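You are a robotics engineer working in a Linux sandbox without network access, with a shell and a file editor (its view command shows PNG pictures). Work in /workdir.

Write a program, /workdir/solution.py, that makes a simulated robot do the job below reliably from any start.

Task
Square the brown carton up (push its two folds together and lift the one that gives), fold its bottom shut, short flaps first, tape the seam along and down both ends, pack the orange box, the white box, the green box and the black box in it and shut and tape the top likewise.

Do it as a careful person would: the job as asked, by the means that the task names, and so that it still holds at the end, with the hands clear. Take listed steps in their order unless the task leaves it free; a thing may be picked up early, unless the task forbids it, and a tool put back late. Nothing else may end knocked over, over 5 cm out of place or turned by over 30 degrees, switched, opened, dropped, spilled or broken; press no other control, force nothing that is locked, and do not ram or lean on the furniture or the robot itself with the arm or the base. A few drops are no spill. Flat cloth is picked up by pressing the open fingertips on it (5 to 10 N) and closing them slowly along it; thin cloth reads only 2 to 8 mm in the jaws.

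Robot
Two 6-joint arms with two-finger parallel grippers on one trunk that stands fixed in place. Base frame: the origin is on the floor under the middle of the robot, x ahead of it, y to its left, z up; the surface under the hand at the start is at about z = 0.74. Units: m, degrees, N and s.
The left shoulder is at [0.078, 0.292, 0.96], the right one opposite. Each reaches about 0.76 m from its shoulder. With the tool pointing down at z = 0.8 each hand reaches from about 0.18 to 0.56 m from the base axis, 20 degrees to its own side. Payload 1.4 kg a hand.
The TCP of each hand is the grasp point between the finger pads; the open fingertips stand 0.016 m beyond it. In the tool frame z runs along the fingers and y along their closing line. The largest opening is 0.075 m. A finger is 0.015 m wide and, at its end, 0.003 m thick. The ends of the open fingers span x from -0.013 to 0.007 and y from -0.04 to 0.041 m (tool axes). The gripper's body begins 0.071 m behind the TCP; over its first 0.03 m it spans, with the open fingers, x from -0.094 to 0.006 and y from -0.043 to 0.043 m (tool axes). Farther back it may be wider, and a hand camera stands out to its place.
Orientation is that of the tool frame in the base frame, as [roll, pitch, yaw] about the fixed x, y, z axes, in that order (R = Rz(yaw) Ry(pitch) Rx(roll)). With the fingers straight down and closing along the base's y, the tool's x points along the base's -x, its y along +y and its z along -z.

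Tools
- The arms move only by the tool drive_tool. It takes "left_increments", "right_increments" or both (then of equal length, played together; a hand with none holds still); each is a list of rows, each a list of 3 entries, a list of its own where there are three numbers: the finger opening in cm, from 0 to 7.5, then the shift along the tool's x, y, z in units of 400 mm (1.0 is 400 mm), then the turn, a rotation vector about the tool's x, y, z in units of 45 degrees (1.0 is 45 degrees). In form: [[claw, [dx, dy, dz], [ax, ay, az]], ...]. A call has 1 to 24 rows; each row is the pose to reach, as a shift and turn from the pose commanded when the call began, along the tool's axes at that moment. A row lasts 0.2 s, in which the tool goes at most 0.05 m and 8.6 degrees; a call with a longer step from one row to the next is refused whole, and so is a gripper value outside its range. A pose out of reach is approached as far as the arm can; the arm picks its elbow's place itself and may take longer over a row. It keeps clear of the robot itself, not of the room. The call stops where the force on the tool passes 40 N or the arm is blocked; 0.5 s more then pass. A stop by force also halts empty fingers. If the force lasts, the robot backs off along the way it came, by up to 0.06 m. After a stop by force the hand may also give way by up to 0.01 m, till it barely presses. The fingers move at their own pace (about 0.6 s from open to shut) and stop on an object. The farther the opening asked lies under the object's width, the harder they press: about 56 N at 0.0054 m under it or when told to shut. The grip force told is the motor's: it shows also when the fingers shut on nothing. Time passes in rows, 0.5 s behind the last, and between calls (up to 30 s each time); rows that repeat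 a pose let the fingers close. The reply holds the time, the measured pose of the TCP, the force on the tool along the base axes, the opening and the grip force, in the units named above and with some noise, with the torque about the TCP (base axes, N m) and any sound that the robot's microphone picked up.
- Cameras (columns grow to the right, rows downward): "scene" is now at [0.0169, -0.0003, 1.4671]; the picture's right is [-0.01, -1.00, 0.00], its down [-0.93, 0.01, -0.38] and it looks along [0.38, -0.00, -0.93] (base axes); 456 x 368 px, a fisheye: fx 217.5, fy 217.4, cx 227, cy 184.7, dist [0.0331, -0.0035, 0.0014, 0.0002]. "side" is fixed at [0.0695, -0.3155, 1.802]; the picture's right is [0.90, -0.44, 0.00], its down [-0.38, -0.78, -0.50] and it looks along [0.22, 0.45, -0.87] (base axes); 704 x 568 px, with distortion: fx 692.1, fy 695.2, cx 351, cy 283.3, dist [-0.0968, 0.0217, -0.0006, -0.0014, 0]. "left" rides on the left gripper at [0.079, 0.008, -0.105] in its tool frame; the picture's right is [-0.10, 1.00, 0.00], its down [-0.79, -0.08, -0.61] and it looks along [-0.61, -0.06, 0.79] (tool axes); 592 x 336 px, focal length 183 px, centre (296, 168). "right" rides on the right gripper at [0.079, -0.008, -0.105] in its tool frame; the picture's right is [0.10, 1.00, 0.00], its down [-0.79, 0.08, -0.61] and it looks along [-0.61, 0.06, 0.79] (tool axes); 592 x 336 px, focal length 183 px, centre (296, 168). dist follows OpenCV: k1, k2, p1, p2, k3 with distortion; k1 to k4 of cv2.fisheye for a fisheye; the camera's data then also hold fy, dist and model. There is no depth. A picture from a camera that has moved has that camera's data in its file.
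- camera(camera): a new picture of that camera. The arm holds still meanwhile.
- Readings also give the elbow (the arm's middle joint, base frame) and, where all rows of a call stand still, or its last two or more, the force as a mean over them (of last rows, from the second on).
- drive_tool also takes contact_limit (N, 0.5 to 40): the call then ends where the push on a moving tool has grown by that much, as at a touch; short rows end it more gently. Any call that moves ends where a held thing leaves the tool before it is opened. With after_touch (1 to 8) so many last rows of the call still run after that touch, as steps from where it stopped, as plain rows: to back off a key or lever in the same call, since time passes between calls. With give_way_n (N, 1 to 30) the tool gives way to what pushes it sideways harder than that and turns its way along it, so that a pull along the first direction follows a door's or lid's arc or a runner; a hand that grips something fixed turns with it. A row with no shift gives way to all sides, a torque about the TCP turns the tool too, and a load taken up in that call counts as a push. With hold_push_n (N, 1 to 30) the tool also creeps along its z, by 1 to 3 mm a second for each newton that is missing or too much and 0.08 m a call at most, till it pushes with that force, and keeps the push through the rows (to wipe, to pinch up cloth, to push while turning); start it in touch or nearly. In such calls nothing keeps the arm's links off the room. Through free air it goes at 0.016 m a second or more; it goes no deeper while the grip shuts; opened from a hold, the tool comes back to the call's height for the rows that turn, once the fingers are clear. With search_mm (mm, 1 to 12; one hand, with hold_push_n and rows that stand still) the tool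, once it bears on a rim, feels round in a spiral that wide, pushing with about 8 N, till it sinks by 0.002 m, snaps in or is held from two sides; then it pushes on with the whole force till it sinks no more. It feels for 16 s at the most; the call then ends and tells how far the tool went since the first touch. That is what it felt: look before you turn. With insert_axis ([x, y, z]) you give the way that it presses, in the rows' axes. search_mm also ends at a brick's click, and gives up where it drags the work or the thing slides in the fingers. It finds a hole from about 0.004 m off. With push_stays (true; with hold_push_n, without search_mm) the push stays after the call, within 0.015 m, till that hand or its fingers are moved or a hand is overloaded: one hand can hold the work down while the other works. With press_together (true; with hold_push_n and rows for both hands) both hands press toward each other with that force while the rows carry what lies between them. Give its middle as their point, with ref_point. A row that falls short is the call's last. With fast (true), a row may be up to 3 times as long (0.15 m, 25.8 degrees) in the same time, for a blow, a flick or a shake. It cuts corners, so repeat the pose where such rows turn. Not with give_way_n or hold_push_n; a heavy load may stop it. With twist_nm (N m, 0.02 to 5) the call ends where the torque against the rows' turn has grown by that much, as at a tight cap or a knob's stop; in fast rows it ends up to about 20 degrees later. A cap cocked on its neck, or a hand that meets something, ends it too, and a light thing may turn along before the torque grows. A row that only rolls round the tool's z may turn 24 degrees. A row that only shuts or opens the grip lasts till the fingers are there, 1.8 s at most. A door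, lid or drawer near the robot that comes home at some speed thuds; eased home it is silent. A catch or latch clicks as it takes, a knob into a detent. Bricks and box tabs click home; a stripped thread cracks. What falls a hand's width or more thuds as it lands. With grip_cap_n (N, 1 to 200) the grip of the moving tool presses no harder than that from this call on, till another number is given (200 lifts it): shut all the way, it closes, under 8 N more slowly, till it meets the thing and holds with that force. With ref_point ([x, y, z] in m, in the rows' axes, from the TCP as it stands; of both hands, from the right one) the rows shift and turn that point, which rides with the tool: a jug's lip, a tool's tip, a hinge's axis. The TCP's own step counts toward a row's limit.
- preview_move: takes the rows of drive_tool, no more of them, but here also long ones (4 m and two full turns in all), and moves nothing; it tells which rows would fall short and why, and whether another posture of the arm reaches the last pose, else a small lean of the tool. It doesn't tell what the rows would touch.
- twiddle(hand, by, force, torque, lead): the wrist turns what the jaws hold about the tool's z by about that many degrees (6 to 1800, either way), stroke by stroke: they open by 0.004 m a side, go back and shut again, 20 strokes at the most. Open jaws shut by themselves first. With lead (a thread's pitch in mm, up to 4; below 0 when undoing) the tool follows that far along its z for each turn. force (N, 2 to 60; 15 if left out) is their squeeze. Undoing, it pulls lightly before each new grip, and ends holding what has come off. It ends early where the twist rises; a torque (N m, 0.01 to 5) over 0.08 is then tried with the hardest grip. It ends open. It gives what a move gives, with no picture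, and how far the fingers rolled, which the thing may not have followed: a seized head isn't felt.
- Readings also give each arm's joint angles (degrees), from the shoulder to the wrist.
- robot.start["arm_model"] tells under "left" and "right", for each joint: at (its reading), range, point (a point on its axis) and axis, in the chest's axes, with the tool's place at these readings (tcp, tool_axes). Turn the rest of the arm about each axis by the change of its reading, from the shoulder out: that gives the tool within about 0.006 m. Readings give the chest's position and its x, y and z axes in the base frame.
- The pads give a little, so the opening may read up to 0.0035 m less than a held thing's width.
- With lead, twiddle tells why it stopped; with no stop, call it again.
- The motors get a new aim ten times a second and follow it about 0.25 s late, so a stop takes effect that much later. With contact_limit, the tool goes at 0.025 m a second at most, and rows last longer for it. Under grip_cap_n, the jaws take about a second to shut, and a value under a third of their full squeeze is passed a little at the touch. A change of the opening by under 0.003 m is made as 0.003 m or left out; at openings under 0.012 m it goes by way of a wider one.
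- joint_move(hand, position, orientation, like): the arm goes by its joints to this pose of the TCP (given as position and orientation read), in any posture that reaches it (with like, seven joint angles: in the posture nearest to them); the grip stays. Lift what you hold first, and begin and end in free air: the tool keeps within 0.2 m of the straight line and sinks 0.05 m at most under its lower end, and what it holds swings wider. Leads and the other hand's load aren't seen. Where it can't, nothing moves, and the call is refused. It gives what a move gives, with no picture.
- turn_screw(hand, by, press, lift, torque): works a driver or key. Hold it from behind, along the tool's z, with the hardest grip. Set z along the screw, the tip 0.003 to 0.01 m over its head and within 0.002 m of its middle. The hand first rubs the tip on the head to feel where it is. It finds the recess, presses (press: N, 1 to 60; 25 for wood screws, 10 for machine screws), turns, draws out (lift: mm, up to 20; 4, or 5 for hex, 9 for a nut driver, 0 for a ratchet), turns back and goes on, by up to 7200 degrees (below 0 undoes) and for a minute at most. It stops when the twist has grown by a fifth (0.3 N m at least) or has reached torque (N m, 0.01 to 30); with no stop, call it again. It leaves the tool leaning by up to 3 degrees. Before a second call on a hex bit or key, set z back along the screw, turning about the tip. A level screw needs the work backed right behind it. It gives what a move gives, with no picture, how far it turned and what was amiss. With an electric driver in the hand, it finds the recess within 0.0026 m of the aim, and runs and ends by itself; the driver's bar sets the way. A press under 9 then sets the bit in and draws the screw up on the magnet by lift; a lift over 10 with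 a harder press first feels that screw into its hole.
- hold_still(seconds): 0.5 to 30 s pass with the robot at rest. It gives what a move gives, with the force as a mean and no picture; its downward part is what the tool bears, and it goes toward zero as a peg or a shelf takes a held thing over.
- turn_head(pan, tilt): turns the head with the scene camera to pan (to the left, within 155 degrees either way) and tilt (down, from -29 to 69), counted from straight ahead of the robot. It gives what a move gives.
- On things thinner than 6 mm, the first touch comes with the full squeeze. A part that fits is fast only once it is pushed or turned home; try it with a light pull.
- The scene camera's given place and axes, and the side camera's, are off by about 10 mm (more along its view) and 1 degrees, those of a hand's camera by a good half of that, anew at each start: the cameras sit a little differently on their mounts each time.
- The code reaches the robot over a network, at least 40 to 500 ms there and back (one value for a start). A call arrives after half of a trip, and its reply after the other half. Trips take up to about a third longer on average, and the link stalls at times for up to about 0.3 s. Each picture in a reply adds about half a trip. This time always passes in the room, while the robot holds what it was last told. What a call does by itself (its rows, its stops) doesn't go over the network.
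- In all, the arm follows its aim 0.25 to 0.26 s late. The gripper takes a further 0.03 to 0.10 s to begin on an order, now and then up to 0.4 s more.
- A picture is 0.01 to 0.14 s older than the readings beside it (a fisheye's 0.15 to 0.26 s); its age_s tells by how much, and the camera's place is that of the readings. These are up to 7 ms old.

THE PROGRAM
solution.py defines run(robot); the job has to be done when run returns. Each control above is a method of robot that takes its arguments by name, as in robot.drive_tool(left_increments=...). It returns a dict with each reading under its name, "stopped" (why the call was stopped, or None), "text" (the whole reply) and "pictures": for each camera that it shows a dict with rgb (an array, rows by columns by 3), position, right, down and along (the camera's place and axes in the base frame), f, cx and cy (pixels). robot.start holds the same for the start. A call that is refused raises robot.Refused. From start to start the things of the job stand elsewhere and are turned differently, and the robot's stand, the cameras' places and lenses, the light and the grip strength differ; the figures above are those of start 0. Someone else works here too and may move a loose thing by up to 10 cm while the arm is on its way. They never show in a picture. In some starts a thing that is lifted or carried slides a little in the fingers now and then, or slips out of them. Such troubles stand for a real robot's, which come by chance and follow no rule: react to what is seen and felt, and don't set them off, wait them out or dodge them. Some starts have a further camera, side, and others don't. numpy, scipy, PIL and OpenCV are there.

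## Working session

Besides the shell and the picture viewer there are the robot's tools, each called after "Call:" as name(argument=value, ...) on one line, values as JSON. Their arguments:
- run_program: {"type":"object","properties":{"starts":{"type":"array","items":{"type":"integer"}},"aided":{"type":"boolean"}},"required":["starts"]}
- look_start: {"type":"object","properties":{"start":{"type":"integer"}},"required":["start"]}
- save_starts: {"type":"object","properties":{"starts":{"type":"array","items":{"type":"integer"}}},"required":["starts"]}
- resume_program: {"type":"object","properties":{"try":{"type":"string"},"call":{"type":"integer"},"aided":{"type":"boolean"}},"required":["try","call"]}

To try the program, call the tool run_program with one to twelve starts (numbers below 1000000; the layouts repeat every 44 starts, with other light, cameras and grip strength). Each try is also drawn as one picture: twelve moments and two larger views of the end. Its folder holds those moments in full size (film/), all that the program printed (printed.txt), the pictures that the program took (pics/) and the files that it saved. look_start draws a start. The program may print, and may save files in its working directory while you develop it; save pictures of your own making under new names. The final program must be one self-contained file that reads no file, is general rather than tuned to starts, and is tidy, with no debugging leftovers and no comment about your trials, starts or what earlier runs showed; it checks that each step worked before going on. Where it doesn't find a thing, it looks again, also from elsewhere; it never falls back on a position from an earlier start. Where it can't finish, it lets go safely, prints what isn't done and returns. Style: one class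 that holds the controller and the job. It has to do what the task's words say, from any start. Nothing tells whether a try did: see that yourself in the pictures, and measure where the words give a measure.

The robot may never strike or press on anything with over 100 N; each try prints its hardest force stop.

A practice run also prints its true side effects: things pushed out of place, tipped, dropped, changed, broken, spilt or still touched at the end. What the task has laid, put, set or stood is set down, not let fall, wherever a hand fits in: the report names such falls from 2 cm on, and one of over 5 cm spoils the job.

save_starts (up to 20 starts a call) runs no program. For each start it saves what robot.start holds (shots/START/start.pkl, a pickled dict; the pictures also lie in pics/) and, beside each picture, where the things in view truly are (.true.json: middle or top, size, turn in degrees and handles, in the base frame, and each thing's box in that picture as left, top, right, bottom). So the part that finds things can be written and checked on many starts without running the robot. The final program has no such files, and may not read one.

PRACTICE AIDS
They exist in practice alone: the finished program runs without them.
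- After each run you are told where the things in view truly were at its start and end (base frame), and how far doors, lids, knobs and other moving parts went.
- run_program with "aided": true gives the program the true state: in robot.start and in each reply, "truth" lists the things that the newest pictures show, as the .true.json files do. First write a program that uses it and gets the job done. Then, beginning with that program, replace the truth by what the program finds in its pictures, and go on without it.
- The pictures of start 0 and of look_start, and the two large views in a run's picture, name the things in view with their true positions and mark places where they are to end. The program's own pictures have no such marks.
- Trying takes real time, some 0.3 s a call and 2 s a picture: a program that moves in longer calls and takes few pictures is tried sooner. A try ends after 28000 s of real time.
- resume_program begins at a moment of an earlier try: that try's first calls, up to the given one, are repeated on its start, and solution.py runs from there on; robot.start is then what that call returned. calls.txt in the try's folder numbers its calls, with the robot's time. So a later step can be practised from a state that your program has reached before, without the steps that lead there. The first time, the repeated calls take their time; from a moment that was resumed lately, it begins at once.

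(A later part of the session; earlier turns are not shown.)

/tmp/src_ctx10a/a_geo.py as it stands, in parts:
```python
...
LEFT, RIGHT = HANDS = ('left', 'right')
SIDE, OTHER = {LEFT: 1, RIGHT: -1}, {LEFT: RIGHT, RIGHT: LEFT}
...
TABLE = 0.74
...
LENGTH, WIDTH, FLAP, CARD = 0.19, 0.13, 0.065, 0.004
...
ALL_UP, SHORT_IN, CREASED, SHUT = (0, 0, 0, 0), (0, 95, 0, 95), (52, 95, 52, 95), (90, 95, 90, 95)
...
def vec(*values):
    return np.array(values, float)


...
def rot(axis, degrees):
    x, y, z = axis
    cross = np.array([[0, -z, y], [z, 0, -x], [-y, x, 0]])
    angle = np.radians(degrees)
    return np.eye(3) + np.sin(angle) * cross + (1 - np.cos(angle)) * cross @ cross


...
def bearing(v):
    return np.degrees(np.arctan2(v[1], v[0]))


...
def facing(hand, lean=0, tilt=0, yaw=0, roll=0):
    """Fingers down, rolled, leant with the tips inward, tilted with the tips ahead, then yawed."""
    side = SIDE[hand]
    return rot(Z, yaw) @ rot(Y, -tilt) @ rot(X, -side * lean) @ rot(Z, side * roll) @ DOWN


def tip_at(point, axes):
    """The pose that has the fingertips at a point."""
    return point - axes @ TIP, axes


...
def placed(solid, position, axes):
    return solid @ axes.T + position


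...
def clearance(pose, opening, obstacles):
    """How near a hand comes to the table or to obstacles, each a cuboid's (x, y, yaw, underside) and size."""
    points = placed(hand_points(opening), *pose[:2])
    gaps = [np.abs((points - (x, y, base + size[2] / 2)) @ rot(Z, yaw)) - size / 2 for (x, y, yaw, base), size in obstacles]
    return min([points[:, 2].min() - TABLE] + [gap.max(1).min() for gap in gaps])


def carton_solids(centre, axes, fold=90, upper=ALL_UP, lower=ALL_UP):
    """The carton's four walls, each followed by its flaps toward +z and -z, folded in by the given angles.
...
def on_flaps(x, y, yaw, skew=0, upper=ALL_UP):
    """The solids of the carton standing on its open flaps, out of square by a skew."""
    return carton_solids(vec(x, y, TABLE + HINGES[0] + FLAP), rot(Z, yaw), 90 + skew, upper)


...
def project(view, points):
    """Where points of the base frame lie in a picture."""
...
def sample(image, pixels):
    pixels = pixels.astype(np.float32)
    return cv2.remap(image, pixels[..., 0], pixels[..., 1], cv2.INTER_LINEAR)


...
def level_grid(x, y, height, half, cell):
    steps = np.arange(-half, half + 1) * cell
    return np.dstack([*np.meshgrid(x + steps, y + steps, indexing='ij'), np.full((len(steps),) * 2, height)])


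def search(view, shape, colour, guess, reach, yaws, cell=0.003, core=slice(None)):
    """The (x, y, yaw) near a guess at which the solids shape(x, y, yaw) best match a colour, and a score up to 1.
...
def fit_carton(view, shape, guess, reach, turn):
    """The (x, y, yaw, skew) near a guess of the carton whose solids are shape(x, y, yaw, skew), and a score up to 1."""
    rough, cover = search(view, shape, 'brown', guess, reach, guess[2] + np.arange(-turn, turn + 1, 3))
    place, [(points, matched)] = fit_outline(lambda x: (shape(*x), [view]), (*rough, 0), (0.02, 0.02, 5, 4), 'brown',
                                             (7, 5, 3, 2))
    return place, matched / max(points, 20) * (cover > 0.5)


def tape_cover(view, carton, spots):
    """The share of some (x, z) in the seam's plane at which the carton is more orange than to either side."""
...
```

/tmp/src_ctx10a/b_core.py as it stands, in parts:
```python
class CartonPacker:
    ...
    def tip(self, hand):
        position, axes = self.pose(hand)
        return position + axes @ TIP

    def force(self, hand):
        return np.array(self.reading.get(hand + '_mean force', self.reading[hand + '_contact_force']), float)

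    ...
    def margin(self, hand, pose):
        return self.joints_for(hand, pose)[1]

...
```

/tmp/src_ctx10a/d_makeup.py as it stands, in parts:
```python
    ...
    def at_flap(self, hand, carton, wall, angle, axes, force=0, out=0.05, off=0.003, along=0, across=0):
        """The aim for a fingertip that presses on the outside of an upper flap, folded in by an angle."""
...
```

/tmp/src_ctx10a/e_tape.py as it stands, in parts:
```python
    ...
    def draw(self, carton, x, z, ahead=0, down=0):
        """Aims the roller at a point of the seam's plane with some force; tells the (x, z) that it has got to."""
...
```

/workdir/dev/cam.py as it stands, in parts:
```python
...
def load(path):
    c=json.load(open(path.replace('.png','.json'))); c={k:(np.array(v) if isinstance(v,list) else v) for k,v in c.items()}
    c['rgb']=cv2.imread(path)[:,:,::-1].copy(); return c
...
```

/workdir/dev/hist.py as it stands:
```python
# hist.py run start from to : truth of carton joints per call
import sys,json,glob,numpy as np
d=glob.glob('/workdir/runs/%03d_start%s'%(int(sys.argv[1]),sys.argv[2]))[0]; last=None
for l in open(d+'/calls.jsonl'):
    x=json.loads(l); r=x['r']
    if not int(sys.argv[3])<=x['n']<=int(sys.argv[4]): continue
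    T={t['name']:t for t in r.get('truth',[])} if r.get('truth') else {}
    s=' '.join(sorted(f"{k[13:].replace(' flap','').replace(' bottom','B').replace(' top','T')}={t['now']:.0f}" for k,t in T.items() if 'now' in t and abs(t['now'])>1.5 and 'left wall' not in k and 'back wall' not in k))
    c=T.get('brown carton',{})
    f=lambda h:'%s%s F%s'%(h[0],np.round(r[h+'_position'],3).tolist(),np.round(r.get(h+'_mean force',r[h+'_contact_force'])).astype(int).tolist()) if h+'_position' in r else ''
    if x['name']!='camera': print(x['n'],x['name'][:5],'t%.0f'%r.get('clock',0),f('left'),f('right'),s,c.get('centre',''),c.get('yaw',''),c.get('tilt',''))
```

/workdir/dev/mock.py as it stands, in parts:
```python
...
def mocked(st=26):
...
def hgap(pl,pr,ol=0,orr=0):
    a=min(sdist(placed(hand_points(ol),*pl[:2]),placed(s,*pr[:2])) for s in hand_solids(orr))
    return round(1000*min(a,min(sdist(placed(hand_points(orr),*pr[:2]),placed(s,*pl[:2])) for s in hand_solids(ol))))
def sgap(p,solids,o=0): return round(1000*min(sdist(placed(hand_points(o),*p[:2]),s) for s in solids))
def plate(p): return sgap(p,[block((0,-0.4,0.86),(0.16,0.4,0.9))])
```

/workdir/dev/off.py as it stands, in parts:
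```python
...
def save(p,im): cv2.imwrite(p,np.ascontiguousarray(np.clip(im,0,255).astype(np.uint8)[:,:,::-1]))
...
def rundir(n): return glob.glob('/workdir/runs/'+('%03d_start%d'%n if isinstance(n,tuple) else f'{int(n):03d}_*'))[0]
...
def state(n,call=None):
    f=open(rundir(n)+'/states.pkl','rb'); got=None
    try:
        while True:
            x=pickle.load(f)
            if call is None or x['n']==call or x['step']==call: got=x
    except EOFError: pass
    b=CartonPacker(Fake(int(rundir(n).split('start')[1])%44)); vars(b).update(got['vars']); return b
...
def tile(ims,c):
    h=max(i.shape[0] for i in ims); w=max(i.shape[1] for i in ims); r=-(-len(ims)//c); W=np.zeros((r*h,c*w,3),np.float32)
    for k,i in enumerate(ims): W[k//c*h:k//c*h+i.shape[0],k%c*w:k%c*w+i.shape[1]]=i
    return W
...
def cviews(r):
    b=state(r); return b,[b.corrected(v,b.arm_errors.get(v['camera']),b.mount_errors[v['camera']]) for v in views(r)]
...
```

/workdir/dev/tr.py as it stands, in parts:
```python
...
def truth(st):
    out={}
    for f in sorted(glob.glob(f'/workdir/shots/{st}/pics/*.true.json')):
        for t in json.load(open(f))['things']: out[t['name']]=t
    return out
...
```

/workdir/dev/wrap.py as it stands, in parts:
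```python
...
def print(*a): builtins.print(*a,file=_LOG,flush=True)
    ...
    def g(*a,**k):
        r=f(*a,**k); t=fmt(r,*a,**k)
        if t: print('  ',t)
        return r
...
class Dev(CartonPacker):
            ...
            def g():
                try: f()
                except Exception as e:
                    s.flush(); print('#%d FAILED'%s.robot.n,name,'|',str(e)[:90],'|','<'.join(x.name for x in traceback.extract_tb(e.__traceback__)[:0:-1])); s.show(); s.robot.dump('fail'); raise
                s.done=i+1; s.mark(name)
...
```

```bash
cd /workdir && cat > /tmp/g.py <<'E'
exec(open('/workdir/dev/mock.py').read())
ims=[]
for r in ((66,4),(66,0)):
    b,vs=cviews(r); v=[v for v in vs if v['camera']=='scene'][3]
    P=level_grid(0.45,0.35,0.75,110,0.003)[::-1,::-1]
    im=sample(v['rgb'],project(v,P)); ims.append(cv2.resize(im,None,fx=2,fy=2))
save('/workdir/v/a.png',np.hstack(ims))
E
python3 /tmp/g.py
```

```text
(no output)
```

View /workdir/v/a.png

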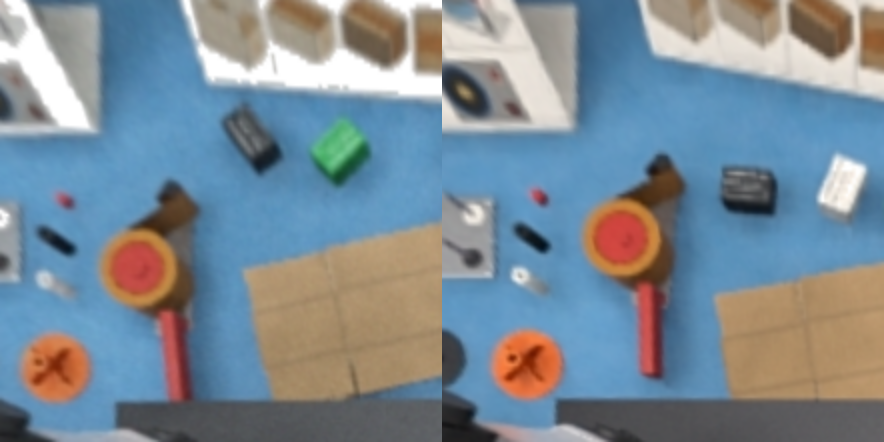

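```bash
cd /workdir && cat > /tmp/g.py <<'E'
exec(open('/workdir/dev/mock.py').read())
r=[]
for st in range(44):
    T=truth(st); g=T.get('red tape gun'); t=[v for k,v in T.items() if 'case' in k]
    if g and t:
        t=max(t,key=lambda v:v['centre'][1]); r.append((round(t['centre'][1],3),round(t['centre'][0],3),round(g['centre'][1],3),round(g['centre'][1]-t['centre'][1],3),t['yaw'],st))
print(t)
print(' '.join('ty%.2f,x%.2f,g%.2f,d%.3f,%d:%d'%x for x in sorted(r)))
E
python3 /tmp/g.py; grep -n "carton\|MARK" runs/066_start4/log.txt | sed -n 1,22p | cut -c1-120
```

```text
{'name': 'blue case', 'centre': [0.55, -0.272, 0.761], 'size': [0.19, 0.19, 0.042], 'yaw': -90.0, 'tilt': 0, 'foot_top_z': [0.74, 0.782], 'box': [411, 187, 508, 282]}
ty-0.37,x0.55,g0.29,d0.662,-90:25 ty-0.37,x0.65,g0.29,d0.664,-90:28 ty-0.32,x0.50,g0.34,d0.661,-90:7 ty-0.32,x0.55,g0.32,d0.638,-90:16 ty-0.32,x0.65,g0.34,d0.661,-90:8 ty-0.27,x0.50,g0.37,d0.643,-90:13 ty-0.27,x0.50,g0.38,d0.647,-90:32 ty-0.27,x0.55,g0.36,d0.637,-90:12 ty-0.27,x0.55,g0.38,d0.651,-90:43 ty-0.27,x0.55,g0.40,d0.669,-90:40 ty-0.27,x0.60,g0.38,d0.648,-90:31 ty-0.27,x0.60,g0.39,d0.657,-90:18
1:   carton [ 0.307  0.151 13.189 -0.075] 0.93 
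2:   carton [ 0.307  0.151 13.208 -0.076] 0.91 
4:== MARK calibrated call 35 t=77
5:   carton [ 0.306  0.139 12.786 -0.095] 0.93 
6:== MARK stock call 39 t=77
14:== MARK lined call 164 t=321
15:   carton [ 0.306  0.139 12.658 -0.062] 0.93 
17:   carton [ 0.352 -0.007 -1.353  0.031] 0.93 
19:   carton [ 0.35   0.048 -3.27   2.746] 0.91 {'fold': 90}
20:== MARK squared call 206 t=428
21:   carton [ 0.35   0.048 -3.002  2.293] 0.93 {'fold': 90}
23:   carton [  0.398   0.032 -27.104  -0.336] 0.75 {'upper': (0, 0, 0, 0)}
24:== MARK stood call 218 t=457
25:   carton [  0.398   0.031 -27.091  -0.322] 0.76 {'upper': (0, 0, 0, 0)}
26:   carton [  0.399   0.031 -26.429   0.707] 0.55 {'upper': (0, 95, 0, 95)}
29:   carton [  0.398   0.038 -23.249  -1.164] 0.72 {'upper': (0, 95, 0, 95)}
34:== MARK bottom call 254 t=548
35:   carton [  0.399   0.033 -23.064  -3.291] 0.92 {'upper': (52, 95, 52, 95)}
36:   carton [  0.401   0.033 -22.729  -1.696] 0.79 {'upper': (90, 95, 90, 95)}
41:   carton [  0.399   0.033 -23.072  -3.511] 0.92 {'upper': (52, 95, 52, 95)}
42:   carton [  0.401   0.032 -22.739  -1.758] 0.79 {'upper': (90, 95, 90, 95)}
47:   carton [  0.399   0.033 -23.067  -3.426] 0.92 {'upper': (52, 95, 52, 95)}
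```

```bash
cd /workdir && cat > /tmp/g.py <<'E'
exec(open('/workdir/dev/mock.py').read())
for r in [(65,26)]+[(66,i) for i in range(6)]:
    b=state(r); L=open(rundir(r)+'/log.txt').read()
    import re
    n0=int(re.search(r'MARK stood call (\d+)',L).group(1)); F=None; print(r)
    for l in open(rundir(r)+'/calls.jsonl'):
        x=json.loads(l); q=x['r']
        if not n0<x['n']<n0+17 or x['name']=='camera' or 'left_position' not in q: continue
        T={t['name']:t for t in q.get('truth',[])}; c=T.get('brown carton'); w=T.get('brown carton right wall') or T.get('brown carton left wall')
        if not c or not w: continue
        if F is None: F=rot(Z,c['yaw']); C=vec(*c['centre'])+F@(0,0.067,0); C[2]=TABLE+0.1115+0.042
        b.reading=q; fl=[T.get('brown carton %s bottom flap'%k,{}).get('now',0) for k in('left','right')]
        t=[((b.tip(h)-C)@F*1000).round().astype(int).tolist() for h in HANDS]
        if abs(t[0][0])<125 and abs(t[0][1])<60: print('  ',x['n'],x['name'][:4],*t,*[(b.force(h)@F).round().astype(int).tolist() for h in HANDS],'yaw',c['yaw'],'fold',w['now'],'flaps',fl,(((vec(*c['centre'])-C)@F+(0,0.067,0))*1000).round()[:2])
E
python3 /tmp/g.py
```

```text
(65, 26)
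   241 driv [-109, -1, 50] [123, -20, 49] [-1, 1, 1] [1, 2, 2] yaw -26.0 fold 80.5 flaps [0.0, -0.0] [0. 0.]
   243 driv [-98, -1, 49] [116, -16, 51] [-2, 1, -1] [-2, -3, -1] yaw -26.0 fold 80.5 flaps [0.0, -0.0] [0. 0.]
   244 driv [-96, -3, 50] [116, -17, 52] [0, -1, 0] [-4, -4, -2] yaw -26.0 fold 80.5 flaps [0.0, -0.0] [0. 0.]
   245 driv [-96, -3, 50] [116, -16, 51] [0, -1, 1] [-3, -3, -2] yaw -26.0 fold 80.5 flaps [0.0, -0.0] [0. 0.]
   246 driv [-48, 1, 13] [68, -13, 14] [-3, 0, 17] [-1, -4, 6] yaw -26.0 fold 82.8 flaps [72.3, 72.6] [3. 1.]
   247 driv [-53, -4, 84] [66, -14, 14] [1, 1, -1] [-1, -4, 5] yaw -26.0 fold 84.1 flaps [35.8, 73.6] [3. 1.]
   248 driv [-55, -3, 84] [110, 29, 79] [0, 0, -1] [1, 1, -1] yaw -26.0 fold 83.7 flaps [35.8, 38.9] [1. 3.]
   251 driv [-122, -4, 102] [144, -15, 108] [-1, 1, -1] [-4, -3, -2] yaw -26.0 fold 83.7 flaps [35.8, 38.9] [1. 3.]
   252 driv [-107, -4, 43] [127, -14, 48] [-1, -1, 1] [0, 0, 0] yaw -26.0 fold 83.7 flaps [35.8, 38.9] [1. 3.]
   254 driv [-97, -4, 42] [118, -15, 47] [-3, 1, -1] [1, -1, 1] yaw -26.0 fold 83.7 flaps [35.8, 38.9] [1. 3.]
(66, 0)
   228 driv [-123, -8, 48] [117, -21, 52] [0, 0, 2] [0, -1, 1] yaw -27.0 fold 90.0 flaps [0.0, 0.0] [-0.  0.]
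   230 driv [-111, -7, 46] [105, -21, 50] [-2, 0, 0] [2, 3, 1] yaw -27.0 fold 90.0 flaps [0.0, 0.0] [-0.  0.]
   231 driv [-107, -10, 50] [105, -21, 52] [-2, 0, -1] [-3, -5, -1] yaw -27.0 fold 90.0 flaps [0.0, 0.0] [-0.  0.]
   232 driv [-107, -9, 50] [105, -21, 50] [0, -1, 0] [-1, -2, 0] yaw -27.0 fold 90.0 flaps [0.0, 0.0] [-0.  0.]
   233 driv [-63, -7, 10] [55, -18, 11] [-5, 0, 16] [0, -4, 3] yaw -26.0 fold 86.2 flaps [77.1, 77.0] [-5.  4.]
   234 driv [-69, -10, 22] [54, -18, 10] [1, 0, 2] [3, 2, 4] yaw -26.0 fold 86.6 flaps [61.1, 79.4] [-5.  4.]
   235 driv [-68, -11, 86] [54, -18, 10] [-1, 0, -1] [3, 2, 4] yaw -26.0 fold 86.5 flaps [38.4, 79.5] [-5.  4.]
   236 driv [-71, -10, 85] [63, -20, 26] [0, 0, -1] [-2, -3, 0] yaw -26.0 fold 86.3 flaps [38.4, 53.1] [-5.  4.]
   237 driv [-71, -10, 85] [63, -19, 93] [1, 0, 0] [-2, -2, 0] yaw -28.0 fold 86.0 flaps [38.4, 42.6] [-8.  3.]
(66, 1)
   247 driv [-122, 0, 47] [120, -14, 52] [1, -1, 1] [-2, -3, 0] yaw -27.0 fold 90.9 flaps [-0.0, 0.0] [-0.  0.]
   249 driv [-110, 0, 47] [108, -17, 45] [-2, 1, -1] [3, 1, 0] yaw -27.0 fold 90.9 flaps [-0.0, 0.0] [-0.  0.]
   250 driv [-101, -7, 51] [108, -16, 50] [-2, 1, -1] [5, 3, 2] yaw -27.0 fold 90.9 flaps [-0.0, 0.0] [-0.  0.]
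   251 driv [-101, -6, 51] [110, -15, 52] [0, 0, 0] [-2, -3, -2] yaw -27.0 fold 90.9 flaps [-0.0, 0.0] [-0.  0.]
   252 driv [-103, -6, 51] [108, -18, 48] [2, -1, 0] [3, 4, 1] yaw -27.0 fold 90.9 flaps [-0.0, 0.0] [-0.  0.]
   253 driv [-64, -4, -37] [66, -17, -43] [1, 1, 1] [-1, 3, 0] yaw -27.0 fold 87.1 flaps [143.2, 148.5] [-9.  2.]
   254 driv [-83, -3, -47] [80, -18, -49] [2, 1, 0] [-2, 3, 0] yaw -27.0 fold 87.4 flaps [166.8, 164.7] [-8.  3.]
   255 hold [-83, -4, -47] [82, -17, -49] [4, 0, 2] [-3, 3, 0] yaw -27.0 fold 87.9 flaps [166.8, 165.1] [-7.  2.]
   256 driv [-54, -6, 26] [57, -17, 23] [0, 0, -2] [-1, 0, -2] yaw -24.0 fold 88.8 flaps [97.9, 96.7] [-2.  6.]
   257 driv [-78, -6, 114] [86, -13, 111] [0, 1, -1] [0, 0, -2] yaw -24.0 fold 88.8 flaps [97.9, 96.7] [-2.  6.]
(66, 2)
   221 driv [-118, -44, -13] [119, 50, -16] [-2, 1, 1] [5, 5, 0] yaw -26.0 fold 86.3 flaps [-0.0, 0.0] [0. 0.]
   222 driv [-115, -46, -10] [121, 50, -13] [-1, 0, 0] [3, 3, 0] yaw -26.0 fold 86.3 flaps [-0.0, 0.0] [0. 0.]
   223 driv [-115, -46, -10] [120, 51, -12] [0, 0, 0] [4, 4, 0] yaw -26.0 fold 86.3 flaps [-0.0, 0.0] [0. 0.]
   224 driv [-102, -44, -12] [108, 55, -9] [-3, 1, 0] [-4, -4, -1] yaw -26.0 fold 86.8 flaps [3.6, 3.8] [0. 0.]
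   229 driv [-116, -4, 51] [120, -15, 52] [0, -1, 1] [1, 1, 0] yaw -25.0 fold 86.9 flaps [1.3, 1.3] [0. 0.]
   231 driv [-105, -3, 49] [110, -14, 53] [-2, 1, -1] [-1, -1, 1] yaw -25.0 fold 86.9 flaps [1.3, 1.3] [0. 0.]
   232 driv [-102, -8, 50] [109, -16, 50] [-1, 0, -2] [0, 0, 0] yaw -25.0 fold 86.9 flaps [1.3, 1.3] [0. 0.]
(66, 3)
   296 driv [-118, -2, 50] [117, -16, 55] [0, 0, 1] [-2, -3, -2] yaw -28.0 fold 91.0 flaps [-0.0, 0.1] [0. 0.]
   298 driv [-107, -1, 49] [103, -19, 50] [-2, -1, -1] [3, 4, 2] yaw -28.0 fold 91.0 flaps [-0.0, 0.1] [0. 0.]
   299 driv [-105, -3, 50] [107, -16, 52] [-1, 0, 1] [-3, -3, -1] yaw -28.0 fold 91.0 flaps [-0.0, 0.1] [0. 0.]
   300 driv [-106, -5, 50] [104, -19, 49] [2, -1, 1] [2, 2, 1] yaw -28.0 fold 91.0 flaps [-0.0, 0.1] [0. 0.]
   301 driv [-107, -4, 50] [105, -20, 50] [1, -1, 1] [-3, -4, -2] yaw -28.0 fold 91.0 flaps [-0.0, 0.1] [0. 0.]
   302 driv [-56, 1, 12] [55, -14, 13] [-4, 0, 14] [0, -2, 3] yaw -29.0 fold 85.8 flaps [75.8, 75.6] [-6.  6.]
   303 driv [-63, -3, 25] [54, -15, 12] [0, 1, 2] [4, 2, 4] yaw -29.0 fold 86.3 flaps [59.5, 77.7] [-6.  5.]
   304 driv [-62, -3, 86] [54, -15, 12] [0, -1, 0] [2, 1, 4] yaw -29.0 fold 86.3 flaps [37.6, 77.8] [-6.  5.]
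   305 driv [-65, -2, 86] [64, -15, 30] [0, 0, -2] [-3, -3, 0] yaw -29.0 fold 85.8 flaps [37.6, 51.8] [-7.  5.]
   306 driv [-65, -2, 86] [67, -13, 91] [0, 0, -2] [1, 3, 1] yaw -30.0 fold 85.6 flaps [37.6, 41.8] [-10.   4.]
(66, 4)
   221 driv [-118, -6, 49] [116, -17, 53] [-1, 0, 1] [0, 1, 0] yaw -27.0 fold 90.6 flaps [0.0, 0.0] [-0.  0.]
   223 driv [-109, -5, 48] [106, -17, 52] [-3, 1, -1] [1, 0, -1] yaw -27.0 fold 90.6 flaps [0.0, 0.0] [-0.  0.]
   224 driv [-107, -8, 50] [103, -22, 47] [-2, 1, -1] [3, 4, 1] yaw -27.0 fold 90.6 flaps [0.0, 0.0] [-0.  0.]
   225 driv [-107, -8, 51] [103, -21, 48] [-2, 1, -1] [1, 1, -2] yaw -27.0 fold 90.6 flaps [0.0, 0.0] [-0.  0.]
   226 driv [-107, -8, 51] [104, -21, 50] [-2, 0, -1] [3, 4, 1] yaw -27.0 fold 90.6 flaps [0.0, 0.0] [-0.  0.]
   227 driv [-66, -7, -39] [63, -22, -40] [0, 0, 1] [1, 5, 1] yaw -27.0 fold 87.0 flaps [142.7, 145.2] [-7.  3.]
   228 driv [-86, -6, -48] [80, -23, -49] [2, 1, 0] [-1, 4, 1] yaw -27.0 fold 87.1 flaps [167.6, 166.1] [-7.  3.]
   229 hold [-86, -6, -48] [81, -22, -49] [2, 0, 0] [-2, 4, 1] yaw -27.0 fold 87.6 flaps [167.7, 166.4] [-6.  3.]
   230 driv [-55, -9, 25] [55, -23, 24] [0, 0, -1] [3, 5, 1] yaw -24.0 fold 89.0 flaps [99.0, 98.1] [-0.  7.]
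   231 driv [-76, -10, 111] [81, -22, 108] [0, -1, -1] [1, 1, -2] yaw -24.0 fold 89.0 flaps [99.0, 98.1] [-0.  7.]
(66, 5)
   246 driv [-113, -6, 51] [122, -18, 50] [0, -1, 1] [1, 0, 1] yaw -27.0 fold 87.7 flaps [0.0, 0.1] [-0.  0.]
   248 driv [-101, -6, 49] [111, -19, 49] [-1, 0, 1] [-4, -4, -1] yaw -27.0 fold 87.7 flaps [0.0, 0.1] [-0.  0.]
   249 driv [-101, -6, 50] [110, -20, 50] [-2, 0, 0] [-3, -3, -1] yaw -27.0 fold 87.7 flaps [0.0, 0.1] [-0.  0.]
   250 driv [-59, -5, -38] [68, -22, -40] [0, 0, 0] [-1, 4, 1] yaw -26.0 fold 87.0 flaps [145.4, 141.6] [2. 3.]
   251 driv [-77, -4, -47] [89, -22, -51] [3, 0, 3] [-2, 4, 0] yaw -26.0 fold 86.9 flaps [166.6, 166.4] [2. 3.]
   252 hold [-77, -4, -47] [89, -22, -50] [4, 0, 2] [-3, 1, 0] yaw -26.0 fold 86.8 flaps [166.8, 166.5] [2. 3.]
   253 driv [-49, -7, 26] [61, -18, 23] [1, 0, 0] [0, 0, -1] yaw -24.0 fold 88.0 flaps [97.9, 97.3] [3. 7.]
   254 driv [-69, -9, 113] [88, -17, 107] [0, -1, 0] [1, 1, 0] yaw -24.0 fold 88.0 flaps [97.9, 97.3] [3. 7.]
```

```bash
cd /workdir && cat > /tmp/g.py <<'E'
exec(open('/workdir/dev/mock.py').read())
b=mocked(); 
corners=np.array([(x,y,0.016) for x in(0.006,-0.009) for y in(-0.003,0.003)])
for yc in (-0.05,0.02):
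  C=vec(0.39,yc,TABLE+0.1115); F=rot(Z,-26); carton=(C,F)
  for aL,aR in ((-0.008,-0.02),(-0.014,-0.014),(-0.018,-0.012),(-0.02,-0.018)):
    out=[]
    for angle in (0,20,45,75,100,135,165):
        axes = facing(LEFT, np.interp(angle, (100, 135, 165), (28, 15, 0)), 15, bearing(F[:, 1]), -35)
        L=b.at_flap(LEFT,carton,3,angle,axes,0,along=aL)
        axes = facing(RIGHT, np.interp(angle, (100, 135, 165), (25, 12, -3)), 12, bearing(F[:, 1]))
        R=b.at_flap(RIGHT,carton,1,angle,axes,0,along=aR)
        sol=on_flaps(0.39,yc,-26); longs=[sol[0],sol[1],sol[6],sol[7]]
        ys=[]
        for P,n in ((L,rot(Y,angle)@X),(R,rot(Y,-angle)@-X)):
            c=(placed(corners,*P[:2])-C)@F; d=c@n; o=np.argsort(-d); ys.append('%d(%.1f)'%(c[o[0],1]*1000,(d[o[0]]-d[[k for k in o if k//2!=o[0]//2][0]])*1000))
        out.append('%d: %s %s g%d,%d h%d m%d,%d'%(angle,*ys,sgap(L,longs),sgap(R,longs),hgap(L,R),b.margin(LEFT,L),b.margin(RIGHT,R)))
    print(yc,aL,aR,' | '.join(out))
E
python3 /tmp/g.py
```

```text
-0.05 -0.008 -0.02 0: -4(7.6) -14(1.0) g29,21 h76 m35,9 | 20: -4(4.7) -27(1.3) g29,21 h56 m36,9 | 45: -4(0.4) -27(3.5) g24,19 h36 m38,8 | 75: -11(4.9) -27(4.5) g18,15 h26 m41,9 | 100: -11(8.3) -27(3.9) g0,11 h26 m41,7 | 135: -12(9.6) -27(2.2) g-2,8 h14 m33,21 | 165: -12(9.1) -27(0.8) g-2,8 h12 m16,38
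-0.05 -0.014 -0.014 0: -10(7.6) -8(1.0) g23,22 h78 m35,8 | 20: -10(4.7) -21(1.4) g23,23 h54 m35,8 | 45: -10(0.4) -21(3.5) g19,23 h40 m37,7 | 75: -17(4.9) -21(4.5) g13,20 h25 m40,8 | 100: -17(8.3) -21(3.9) g2,5 h28 m41,6 | 135: -18(9.6) -21(2.2) g-2,2 h15 m32,20 | 165: -18(9.1) -21(0.8) g-1,2 h10 m15,37
-0.05 -0.018 -0.012 0: -14(7.6) -6(1.0) g21,24 h74 m34,8 | 20: -14(4.7) -19(1.4) g19,25 h55 m35,8 | 45: -14(0.4) -19(3.5) g19,23 h38 m37,7 | 75: -21(4.9) -19(4.5) g9,18 h28 m40,8 | 100: -21(8.3) -19(3.9) g0,5 h28 m40,6 | 135: -22(9.6) -19(2.2) g-2,0 h15 m32,20 | 165: -22(9.1) -19(0.8) g-1,0 h12 m15,37
-0.05 -0.02 -0.018 0: -16(7.6) -12(1.0) g21,22 h76 m34,9 | 20: -16(4.7) -25(1.4) g19,21 h54 m35,9 | 45: -16(0.4) -25(3.5) g17,21 h39 m37,8 | 75: -23(4.9) -25(4.5) g8,16 h25 m40,9 | 100: -23(8.3) -25(3.9) g-1,9 h27 m40,7 | 135: -24(9.6) -25(2.2) g-2,6 h13 m32,20 | 165: -24(9.1) -25(0.8) g-2,6 h10 m15,38
0.02 -0.008 -0.02 0: -4(7.6) -14(0.8) g29,20 h81 m40,6 | 20: -4(4.7) -27(1.6) g29,20 h57 m41,7 | 45: -4(0.4) -27(4.0) g24,17 h38 m44,10 | 75: -11(4.9) -27(4.7) g18,14 h26 m48,6 | 100: -11(8.3) -27(4.4) g0,10 h25 m48,7 | 135: -12(9.6) -27(2.2) g-2,8 h14 m41,16 | 165: -12(9.1) -27(0.8) g-2,8 h12 m25,32
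0.02 -0.014 -0.014 0: -10(7.6) -8(1.0) g23,20 h76 m39,10 | 20: -10(4.7) -21(1.6) g23,21 h59 m41,11 | 45: -10(0.4) -21(4.0) g19,21 h37 m43,9 | 75: -17(4.9) -21(5.1) g13,17 h25 m47,9 | 100: -17(8.3) -21(4.4) g2,8 h25 m48,6 | 135: -18(9.6) -21(2.2) g-2,2 h15 m41,14 | 165: -18(9.1) -21(0.8) g-1,2 h10 m25,31
0.02 -0.018 -0.012 0: -14(7.6) -6(1.0) g21,22 h79 m39,10 | 20: -14(4.7) -19(1.6) g19,23 h55 m40,10 | 45: -14(0.4) -19(4.0) g19,22 h40 m43,8 | 75: -21(4.9) -19(5.1) g9,19 h25 m47,9 | 100: -21(8.3) -19(4.9) g0,10 h26 m47,10 | 135: -22(9.6) -19(2.2) g-2,0 h15 m40,14 | 165: -22(9.1) -19(0.8) g-1,0 h12 m25,31
0.02 -0.02 -0.018 0: -16(7.6) -12(0.8) g21,21 h81 m39,6 | 20: -16(4.7) -25(1.6) g19,20 h56 m40,6 | 45: -16(0.4) -25(4.0) g17,19 h38 m43,10 | 75: -23(4.9) -25(5.1) g8,14 h25 m46,10 | 100: -23(8.3) -25(4.4) g-1,11 h27 m47,7 | 135: -24(9.6) -25(2.2) g-2,6 h13 m40,15 | 165: -24(9.1) -25(0.8) g-2,6 h10 m24,32
```

```bash
cd /workdir && cat dev/lag.py; python3 dev/hist.py 66 3 76 86 | cut -c1-130; sed -n '/MARK stock/,/MARK lined/p' runs/066_start3/log.txt | cut -c1-150; python3 - <<'E'
import json
for l in open('/workdir/runs/066_start3/calls.jsonl'):
    x=json.loads(l)
    if 77<=x['n']<=84 and 'right_joint angles' in x['r']: print(x['n'],x['r']['right_joint angles'],x['r']['right_orientation'],x['r']['right_grip_width'],[ (t['name'],t['centre'],t['tilt']) for t in x['r'].get('truth',[]) if t['name'].endswith(' box') and t['centre'][0]>0.6])
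E
```

```text
exec(open('/workdir/dev/off.py').read())
from scipy.optimize import least_squares
for d in sorted(glob.glob('/workdir/runs/%03d_*'%int(sys.argv[1]))):
    r=(int(sys.argv[1]),int(d.split('start')[1])); b=state(r); L=[json.loads(l) for l in open(d+'/calls.jsonl')]; L=[x for x in L if 'left_position' in x['r']]
    for h in HANDS:
        held=None; out=[]
        for x0,x in zip(L,L[1:]):
            b.reading=x0['r']; q0=b.read_joints(h); b.reading=R=x['r']; q=b.read_joints(h); p,A=b.pose(h)
            T={t['name']:t for t in R.get('truth') or []}
            if not (R[h+'_gripper_force']>20 and abs(R[h+'_grip_width']-0.0465)<0.002): held=None; continue
            if held is None:
                c=[(np.linalg.norm(p-t['centre']),n) for n,t in T.items() if n.endswith(' box')]
                if c and min(c)[0]<0.05: held=min(c)[1],(T[min(c)[1]]['centre']-p)@A
                continue
            if held[0] not in T: continue
            e=np.array(T[held[0]]['centre'])-placed(held[1],p,A); dq=q-q0
            if np.abs(dq).max()>12: out.append('#%d dq%s e%s'%(x['n'],dq[:4].round().astype(int).tolist(),(e*1000).round().astype(int).tolist()))
        print(r[1],h[0],*out[:int(sys.argv[2])],sep='  ')
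76 drive t142 l[0.162, 0.52, 1.014] F[0, 0, 0] r[0.41, -0.303, 0.887] F[1, 0, -2]    
77 drive t146 l[0.162, 0.52, 1.014] F[1, 1, 0] r[0.163, -0.521, 1.015] F[1, -1, 2]    
79 drive t152 l[0.162, 0.52, 1.014] F[0, 0, 0] r[0.664, -0.082, 0.899] F[-4, -2, 0]    
81 drive t154 l[0.162, 0.52, 1.014] F[1, 1, 0] r[0.708, -0.081, 0.84] F[0, -1, 0]    
82 drive t156 l[0.162, 0.52, 1.014] F[0, 0, 1] r[0.694, -0.086, 0.813] F[-2, -1, -1]    
83 drive t158 l[0.162, 0.52, 1.014] F[0, 0, 0] r[0.698, -0.084, 0.822] F[5, 2, -1]    
84 drive t160 l[0.162, 0.52, 1.014] F[0, -1, 0] r[0.664, -0.089, 0.938] F[4, 2, 1]    
85 drive t165 l[0.162, 0.52, 1.014] F[-1, 0, 0] r[0.159, -0.523, 0.993] F[1, -1, 1]    
== MARK stock call 39 t=72
   pick green left [0.    0.    0.    0.014] 0.0457 True
   pick green right [0.    0.    0.    0.014] 0.0454 True
#82 STOPPED stopped in row 2 (right hand): the force on the tool passed its limit at 47 N (the readings are from after the
   pick orange right [44.     0.     0.015  0.014] 0.0461 True
   pick orange right [0.    0.    0.    0.014] 0.047 True
   pick white right [48.     0.     0.024  0.018] 0.0457 True
   pick white right [0.    0.    0.    0.014] 0.0468 True
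   turn
   pick black left [24.     8.     0.029  0.014] 0.0481 True
   pick black right [0.    0.    0.    0.014] 0.0461 True
== MARK lined call 215 t=398
77 [-64.8, -10.1, 0.0, 105.2, 69.6, 90.1, -0.3] [-179.8, 15.4, 115.5] 0.0621 [('orange box', [0.729, -0.091, 0.757], 0), ('white box', [0.713, -0.01, 0.757], 0), ('black box', [0.714, 0.23, 0.757], 0)]
79 [22.9, 59.9, 0.0, 43.4, 31.0, 106.0, 16.3] [178.6, 47.9, 179.2] 0.0661 [('orange box', [0.729, -0.091, 0.757], 0), ('white box', [0.713, -0.01, 0.757], 0), ('black box', [0.714, 0.23, 0.757], 0)]
81 [21.3, 80.0, 0.0, 18.8, 32.1, 104.6, 14.6] [177.3, 50.6, 178.7] 0.0661 [('orange box', [0.729, -0.091, 0.757], 0), ('white box', [0.713, -0.01, 0.757], 0), ('black box', [0.714, 0.23, 0.757], 0)]
82 [21.3, 77.5, 0.0, 27.7, 29.6, 104.5, 14.4] [179.5, 47.0, -179.3] 0.0661 [('orange box', [0.729, -0.091, 0.757], 0), ('white box', [0.713, -0.01, 0.757], 0), ('black box', [0.714, 0.23, 0.757], 0)]
83 [21.3, 74.6, 0.0, 32.8, 25.0, 104.5, 14.4] [178.2, 49.2, 179.7] 0.0751 [('orange box', [0.729, -0.091, 0.757], 0), ('white box', [0.713, -0.01, 0.757], 0), ('black box', [0.714, 0.23, 0.757], 0)]
84 [22.0, 55.0, 0.0, 45.5, 30.7, 104.6, 14.4] [177.5, 50.4, 179.8] 0.0751 [('orange box', [0.729, -0.091, 0.757], 0), ('white box', [0.713, -0.01, 0.757], 0), ('black box', [0.714, 0.23, 0.757], 0)]
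```

```bash
cd /workdir && python3 - <<'E'
import json
for l in open('/workdir/runs/066_start1/calls.jsonl'):
    x=json.loads(l); r=x['r']
    if x['n'] in(453,454,455,456,457,458,459,460,461,466,467,468,469,470,471,472,473,474) and 'right_joint angles' in r: print(x['n'],x['name'][:5],r['clock'],r['right_joint angles'],r['right_position'],r['right_grip_width'],r.get('stopped'),[str(v)[:170] for k,v in r.items() if 'reach' in k])
E
sed -n 455,475p runs/066_start1/calls.txt | cut -c1-150
```

```text
453 drive 803.6 [37.7, 46.4, 0.0, 40.0, 92.2, 76.9, -23.2] [0.3774, -0.0282, 0.9766] 0.0463 None []
454 drive 804.6 [38.0, 46.8, 0.0, 40.9, 92.2, 76.6, -24.0] [0.3742, -0.0275, 0.9706] 0.0463 None []
455 drive 805.7 [37.7, 43.1, 0.0, 45.5, 88.4, 77.4, -24.6] [0.378, -0.0305, 0.9765] 0.0463 stopped in row 2 (right hand): the force on the tool passed its limit at 48 N (the readings are from after the stop); the commanded pose is now the measured one []
456 drive 806.5 [37.8, 43.1, 0.0, 45.5, 88.4, 77.6, -24.6] [0.3783, -0.0309, 0.9764] 0.0463 None ['row 1 (row 1: joint 4 at its end (1 is at the shoulder); short by 0.005 m and 0.0 degrees)']
457 drive 807.9 [38.0, 43.8, 0.0, 45.8, 88.5, 76.7, -24.6] [0.3744, -0.0281, 0.9711] 0.0581 None ['row 1 (row 1: joint 4 at its end (1 is at the shoulder); short by 0.006 m and 2.0 degrees)']
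459 turn_ 809.7 [38.0, 43.8, 0.0, 45.9, 88.5, 76.7, -24.6] [0.3743, -0.0281, 0.971] 0.0581 None []
461 turn_ 811.3 [38.0, 43.8, 0.0, 45.9, 88.5, 76.7, -24.6] [0.3742, -0.0281, 0.9709] 0.0581 None []
467 drive 823.0 [38.1, 43.9, 0.0, 45.9, 88.6, 76.6, -24.6] [0.3738, -0.0283, 0.9705] 0.0581 None []
468 drive 824.5 [38.1, 43.9, 0.0, 45.9, 88.6, 76.6, -24.6] [0.3738, -0.0283, 0.9704] 0.0751 None ['row 1 (row 1: joint 4 at its end (1 is at the shoulder); short by 0.01 m and 3.0 degrees)']
469 drive 825.4 [38.1, 43.9, 0.0, 45.9, 88.6, 76.6, -24.6] [0.3738, -0.0283, 0.9704] 0.0751 None []
470 drive 826.5 [38.1, 43.9, 0.0, 45.9, 88.6, 76.6, -24.6] [0.3738, -0.0283, 0.9704] 0.0751 None []
471 drive 827.4 [38.1, 43.9, 0.0, 45.9, 88.6, 76.6, -24.6] [0.3737, -0.0283, 0.9703] 0.0751 None ['row 1 (row 1: joint 4 at its end (1 is at the shoulder); short by 0.036 m and 8.0 degrees)']
472 drive 828.2 [38.1, 43.9, 0.0, 45.9, 88.6, 76.6, -24.6] [0.3737, -0.0283, 0.9703] 0.0751 None ['row 1 (row 1: joint 4 at its end (1 is at the shoulder); short by 0.016 m and 4.0 degrees)']
473 drive 829.1 [38.1, 43.9, 0.0, 45.9, 88.6, 76.6, -24.6] [0.3737, -0.0283, 0.9703] 0.0751 None ['row 1 (row 1: joint 4 at its end (1 is at the shoulder); short by 0.039 m and 6.0 degrees)']
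455 805.7 s drive_tool
456 806.5 s drive_tool
457 807.9 s drive_tool
458 808.1 s camera
459 809.7 s turn_head
460 809.9 s camera
461 811.3 s turn_head
462 812.8 s turn_head
463 813.0 s camera
464 814.5 s turn_head
465 818.9 s drive_tool
466 819.0 s camera
467 823.0 s drive_tool
468 824.5 s drive_tool
469 825.4 s drive_tool
470 826.5 s drive_tool
471 827.4 s drive_tool
472 828.2 s drive_tool
473 829.1 s drive_tool
474 829.3 s camera
475 830.9 s turn_head
```

```bash
cd /workdir && python3 - <<'E'
import json,pickle
for l in open('/workdir/runs/066_start1/calls.jsonl'):
    x=json.loads(l); r=x['r']
    if x['n'] in(449,450,451,452) or x['n']>478 and 'right_joint angles' in r: print(x['n'],x['name'][:5],r.get('right_joint angles'),r.get('right_position'),[str(v)[:170] for k,v in r.items() if 'reach' in k])
s=pickle.load(open('/workdir/shots/1/start.pkl','rb')); m=s['arm_model']['right']; print(m.keys() if isinstance(m,dict) else m); print([j['range'] for j in m['joints']] if 'joints' in m else m)
E
grep -h "out of reach" runs/0[4-6]*/log.txt | grep -o "row [0-9]*: [^;]*" | sed 's/row [0-9]*: //' | sort | uniq -c
```

```text
449 drive [0.1, 24.4, 0.0, 125.3, 26.3, 90.8, -2.0] [0.3371, -0.3034, 0.7762] []
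450 drive [0.3, 15.0, 0.0, 119.9, 40.0, 90.8, -1.7] [0.3419, -0.302, 0.8414] []
451 drive [-0.1, 7.9, 0.0, 99.2, 67.5, 90.8, -1.8] [0.3468, -0.304, 0.9636] []
452 drive [37.7, 46.5, 0.0, 39.8, 92.4, 76.9, -23.2] [0.3774, -0.0285, 0.9766] []
480 turn_ [38.1, 43.9, 0.0, 45.9, 88.6, 76.6, -24.6] [0.3734, -0.0282, 0.9698] []
481 drive [38.1, 43.9, 0.0, 45.9, 88.6, 76.6, -24.6] [0.3733, -0.0282, 0.9697] []
483 drive [38.1, 43.9, 0.0, 45.9, 88.6, 76.6, -24.6] [0.3733, -0.0282, 0.9696] []
484 drive [18.6, 30.5, 0.0, 49.4, 68.1, 79.1, -3.3] [0.4997, -0.1217, 1.0647] []
486 drive [-64.4, -10.1, 0.0, 101.7, 73.0, 91.3, 0.8] [0.1616, -0.5195, 1.0297] []
487 drive [-64.5, -10.2, 0.0, 101.9, 73.0, 91.3, 0.7] [0.161, -0.5188, 1.0294] []
488 drive [-64.5, -10.2, 0.0, 101.9, 73.0, 91.3, 0.7] [0.1609, -0.5187, 1.0294] []
489 drive [-64.1, -10.8, 0.0, 95.2, 79.4, 92.5, 1.1] [0.1562, -0.5125, 1.0596] []
490 drive [-63.3, -8.4, 0.0, 85.9, 86.0, 92.9, 1.2] [0.1582, -0.5121, 1.0899] []
491 drive [-64.3, -10.1, 0.0, 102.7, 72.9, 91.9, 0.6] [0.1587, -0.5174, 1.0248] []
dict_keys(['at', 'range', 'point', 'axis', 'slides', 'tcp', 'tool_axes'])
{'at': [-33.18, 24.89, 0.0, 80.93, 73.75, 90.41, -32.74], 'range': [[-148.0, 173.0], [-88.0, 118.0], [0.0, 0.0], [2.0, 175.0], [-88.0, 88.0], [2.0, 178.0], [-118.0, 118.0]], 'point': [[0.06, -0.3, -0.0409], [0.0768, -0.3109, 0.0], [0.0768, -0.3109, 0.0], [0.1697, -0.3717, 0.2395], [0.3807, -0.5097, 0.2304], [0.4142, -0.5316, 0.1567], [0.3813, -0.5103, 0.1211]], 'axis': [[0.0, 0.0, 1.0], [0.5472, 0.837, 0.0], [0.0, 0.0, 0.0], [0.5472, 0.837, 0.0], [0.5472, 0.837, 0.0], [-0.837, 0.5472, -0.0075], [0.0024, -0.0102, -0.9999]], 'slides': [False, False, False, False, False, False, False], 'tcp': [0.3376, -0.5113, -0.01], 'tool_axes': [[-1.0, 0.0077, -0.0025], [0.0077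, 0.9999, -0.0101], [0.0024, -0.0102, -0.9999]]}
      6 joint 4 at its end (1 is at the shoulder)
      1 the arm can't take that pose from this posture
      1 the arm would meet the other arm
     16 the arm would meet the robot's body
```

```bash
cd /workdir && cat > /tmp/g.py <<'E'
exec(open('/workdir/dev/mock.py').read())
b=mocked()
def walls(place,x,z,d):
    F=rot(Z,place[2]); return {h:tip_at(vec(*place[:2],TABLE)+F@(x,s*(WIDTH/2+0.008),z),rot(F[:,1],d)@facing(h,42,15,place[2]+20*s)) for h,s in SIDE.items()}
for yc in(-0.05,0.02):
  place=(0.39,yc,-26); print(yc)
  for x,z in((-0.045,0.082),(-0.025,0.18),(-0.07,0.18),(-0.114,0.18),(-0.06,0.16),(0,0.13),(0.045,0.078)):
    s=''
    for d in(-30,-15,0,15,30,45):
        P=walls(place,x,z,d); s+=' |%d: %d,%d p%d t%d'%(d,b.margin(LEFT,P[LEFT]),b.margin(RIGHT,P[RIGHT]),min(plate(p) for p in P.values()),min(clearance(p,0,[]) for p in P.values())*1000)
    print('  ',x,z,s)
E
python3 /tmp/g.py
```

```text
-0.05
   -0.045 0.082  |-30: 31,3 p-11 t42 |-15: 43,8 p-6 t76 |0: 52,14 p-8 t77 |15: 53,22 p15 t80 |30: 33,30 p41 t78 |45: 8,39 p71 t77
   -0.025 0.18  |-30: 41,13 p1 t140 |-15: 51,22 p24 t174 |0: 52,30 p53 t175 |15: 34,38 p87 t178 |30: 10,46 p108 t176 |45: -22,47 p122 t175
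   -0.07 0.18  |-30: 31,13 p-14 t140 |-15: 46,20 p17 t174 |0: 52,26 p52 t175 |15: 39,32 p63 t178 |30: 18,38 p73 t176 |45: -2,41 p85 t175
   -0.114 0.18  |-30: 22,16 p-19 t140 |-15: 36,21 p17 t174 |0: 51,25 p43 t175 |15: 42,29 p54 t178 |30: 23,31 p58 t176 |45: 5,33 p60 t175
   -0.06 0.16  |-30: 31,10 p-19 t120 |-15: 45,17 p-2 t154 |0: 52,23 p33 t155 |15: 42,30 p64 t158 |30: 21,37 p78 t156 |45: -1,43 p94 t155
   0 0.13  |-30: 44,8 p24 t90 |-15: 51,16 p23 t124 |0: 52,25 p33 t125 |15: 41,34 p58 t128 |30: 14,43 p83 t126 |45: -20,51 p112 t125
   0.045 0.078  |-30: 50,11 p46 t38 |-15: 51,18 p64 t72 |0: 52,27 p73 t73 |15: 41,37 p92 t76 |30: -5,48 p119 t74 |45: -57,51 p151 t73
0.02
   -0.045 0.082  |-30: 28,17 p-11 t42 |-15: 40,20 p-6 t76 |0: 47,25 p-8 t77 |15: 50,30 p15 t80 |30: 30,31 p41 t78 |45: 8,31 p71 t77
   -0.025 0.18  |-30: 39,25 p1 t140 |-15: 44,31 p24 t174 |0: 48,38 p53 t175 |15: 29,36 p87 t178 |30: 8,34 p108 t176 |45: -16,34 p122 t175
   -0.07 0.18  |-30: 30,26 p-14 t140 |-15: 43,31 p17 t174 |0: 47,31 p52 t175 |15: 32,28 p63 t178 |30: 14,27 p73 t176 |45: -3,26 p85 t175
   -0.114 0.18  |-30: 23,30 p-19 t140 |-15: 36,26 p17 t174 |0: 46,23 p43 t175 |15: 33,21 p54 t178 |30: 18,19 p58 t176 |45: 3,18 p60 t175
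   -0.06 0.16  |-30: 29,23 p-19 t120 |-15: 43,28 p-2 t154 |0: 47,33 p33 t155 |15: 36,30 p64 t158 |30: 17,29 p78 t156 |45: -1,28 p94 t155
   0 0.13  |-30: 40,20 p24 t90 |-15: 44,26 p23 t124 |0: 48,33 p33 t125 |15: 37,39 p58 t128 |30: 13,37 p83 t126 |45: -21,37 p112 t125
   0.045 0.078  |-30: 42,21 p46 t38 |-15: 45,26 p64 t72 |0: 48,33 p73 t73 |15: 39,42 p92 t76 |30: 9,43 p119 t74 |45: -37,43 p151 t73
```

```bash
cd /workdir && cat > /tmp/g.py <<'E'
exec(open('/workdir/dev/mock.py').read())
def on_end(x, y, yaw, skew=0, upper=ALL_UP):
    return carton_solids(vec(x, y, TABLE + LENGTH / 2 + CARD), rot(Z, yaw) @ rot(Y, -90), 90 + skew, upper, SHUT)
ims=[]
for r in ((66,1),(66,3),(66,5),(65,26)):
    b,vs=cviews(r)
    for v in vs:
        if v['camera']=='scene' and 'turn_over' in v['why'] and 'seek_carton' in v['why']:
            out=[]
            for sh in (functools.partial(on_flaps,upper=SHUT),on_end,upright):
                p,s=fit_carton(v,sh,b.spot,0.14,36); out.append('%s %.2f'%(p.round(3),s))
                if sh is not on_end and sh is not upright: cov=tape_cover(v,(vec(*p[:2],TABLE+0.1115),rot(Z,p[2])),[(x,0.0485) for x in np.linspace(-0.085,0.085,18)])
                if v['n'] in(409,428,485) and r[1] in(1,3): ims.append(draw(v,sh(*p),2,'brown')[170:470,330:600])
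            print(r,v['n'],*out,'cover %.2f'%cov)
save('/workdir/v/a.png',tile(ims,3))
E
python3 /tmp/g.py
```

```text
(66, 1) 388 [  0.387   0.008 -22.804  -3.298] 0.89 [  0.396  -0.003 -23.809   9.683] 0.53 [  0.385   0.009 -22.756  -3.302] 0.91 cover 1.00
(66, 1) 409 [  0.387   0.012 -19.385   0.486] 0.87 [  0.396   0.004 -20.388  10.711] 0.44 [  0.385   0.015 -19.697   1.184] 0.93 cover 0.00
(66, 1) 428 [  0.428   0.013 -28.586   1.234] 0.54 [  0.437  -0.015 -25.303  -1.439] 0.81 [  0.423  -0.009 -23.568  -1.222] 0.62 cover 0.39
(66, 3) 466 [  0.391   0.041 -23.78   -3.178] 0.89 [  0.399   0.028 -24.829  10.34 ] 0.64 [  0.389   0.042 -23.864  -3.531] 0.94 cover 1.00
(66, 3) 485 [  0.405   0.044 -26.373   0.625] 0.65 [  0.423   0.024 -26.9     6.087] 0.78 [  0.415   0.037 -24.535  -1.601] 0.78 cover 0.22
(66, 5) 393 [  0.398   0.005 -23.679  -2.873] 0.89 [  0.407  -0.006 -23.986   8.243] 0.52 [  0.396   0.005 -23.542  -2.787] 0.92 cover 1.00
(66, 5) 410 [  0.408  -0.002 -25.151   1.213] 0.94 [  0.419  -0.015 -25.945   8.591] 0.54 [  0.406  -0.002 -25.25    1.363] 0.98 cover 0.00
(65, 26) 405 [  0.405  -0.003 -23.943  -2.649] 0.89 [  0.413  -0.014 -22.429   4.935] 0.49 [  0.402  -0.003 -23.937  -2.603] 0.90 cover 1.00
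(65, 26) 423 [  0.425  -0.015 -24.969   2.169] 0.93 [  0.438  -0.029 -24.902   6.045] 0.63 [  0.423  -0.015 -24.957   1.504] 0.94 cover 0.00
```

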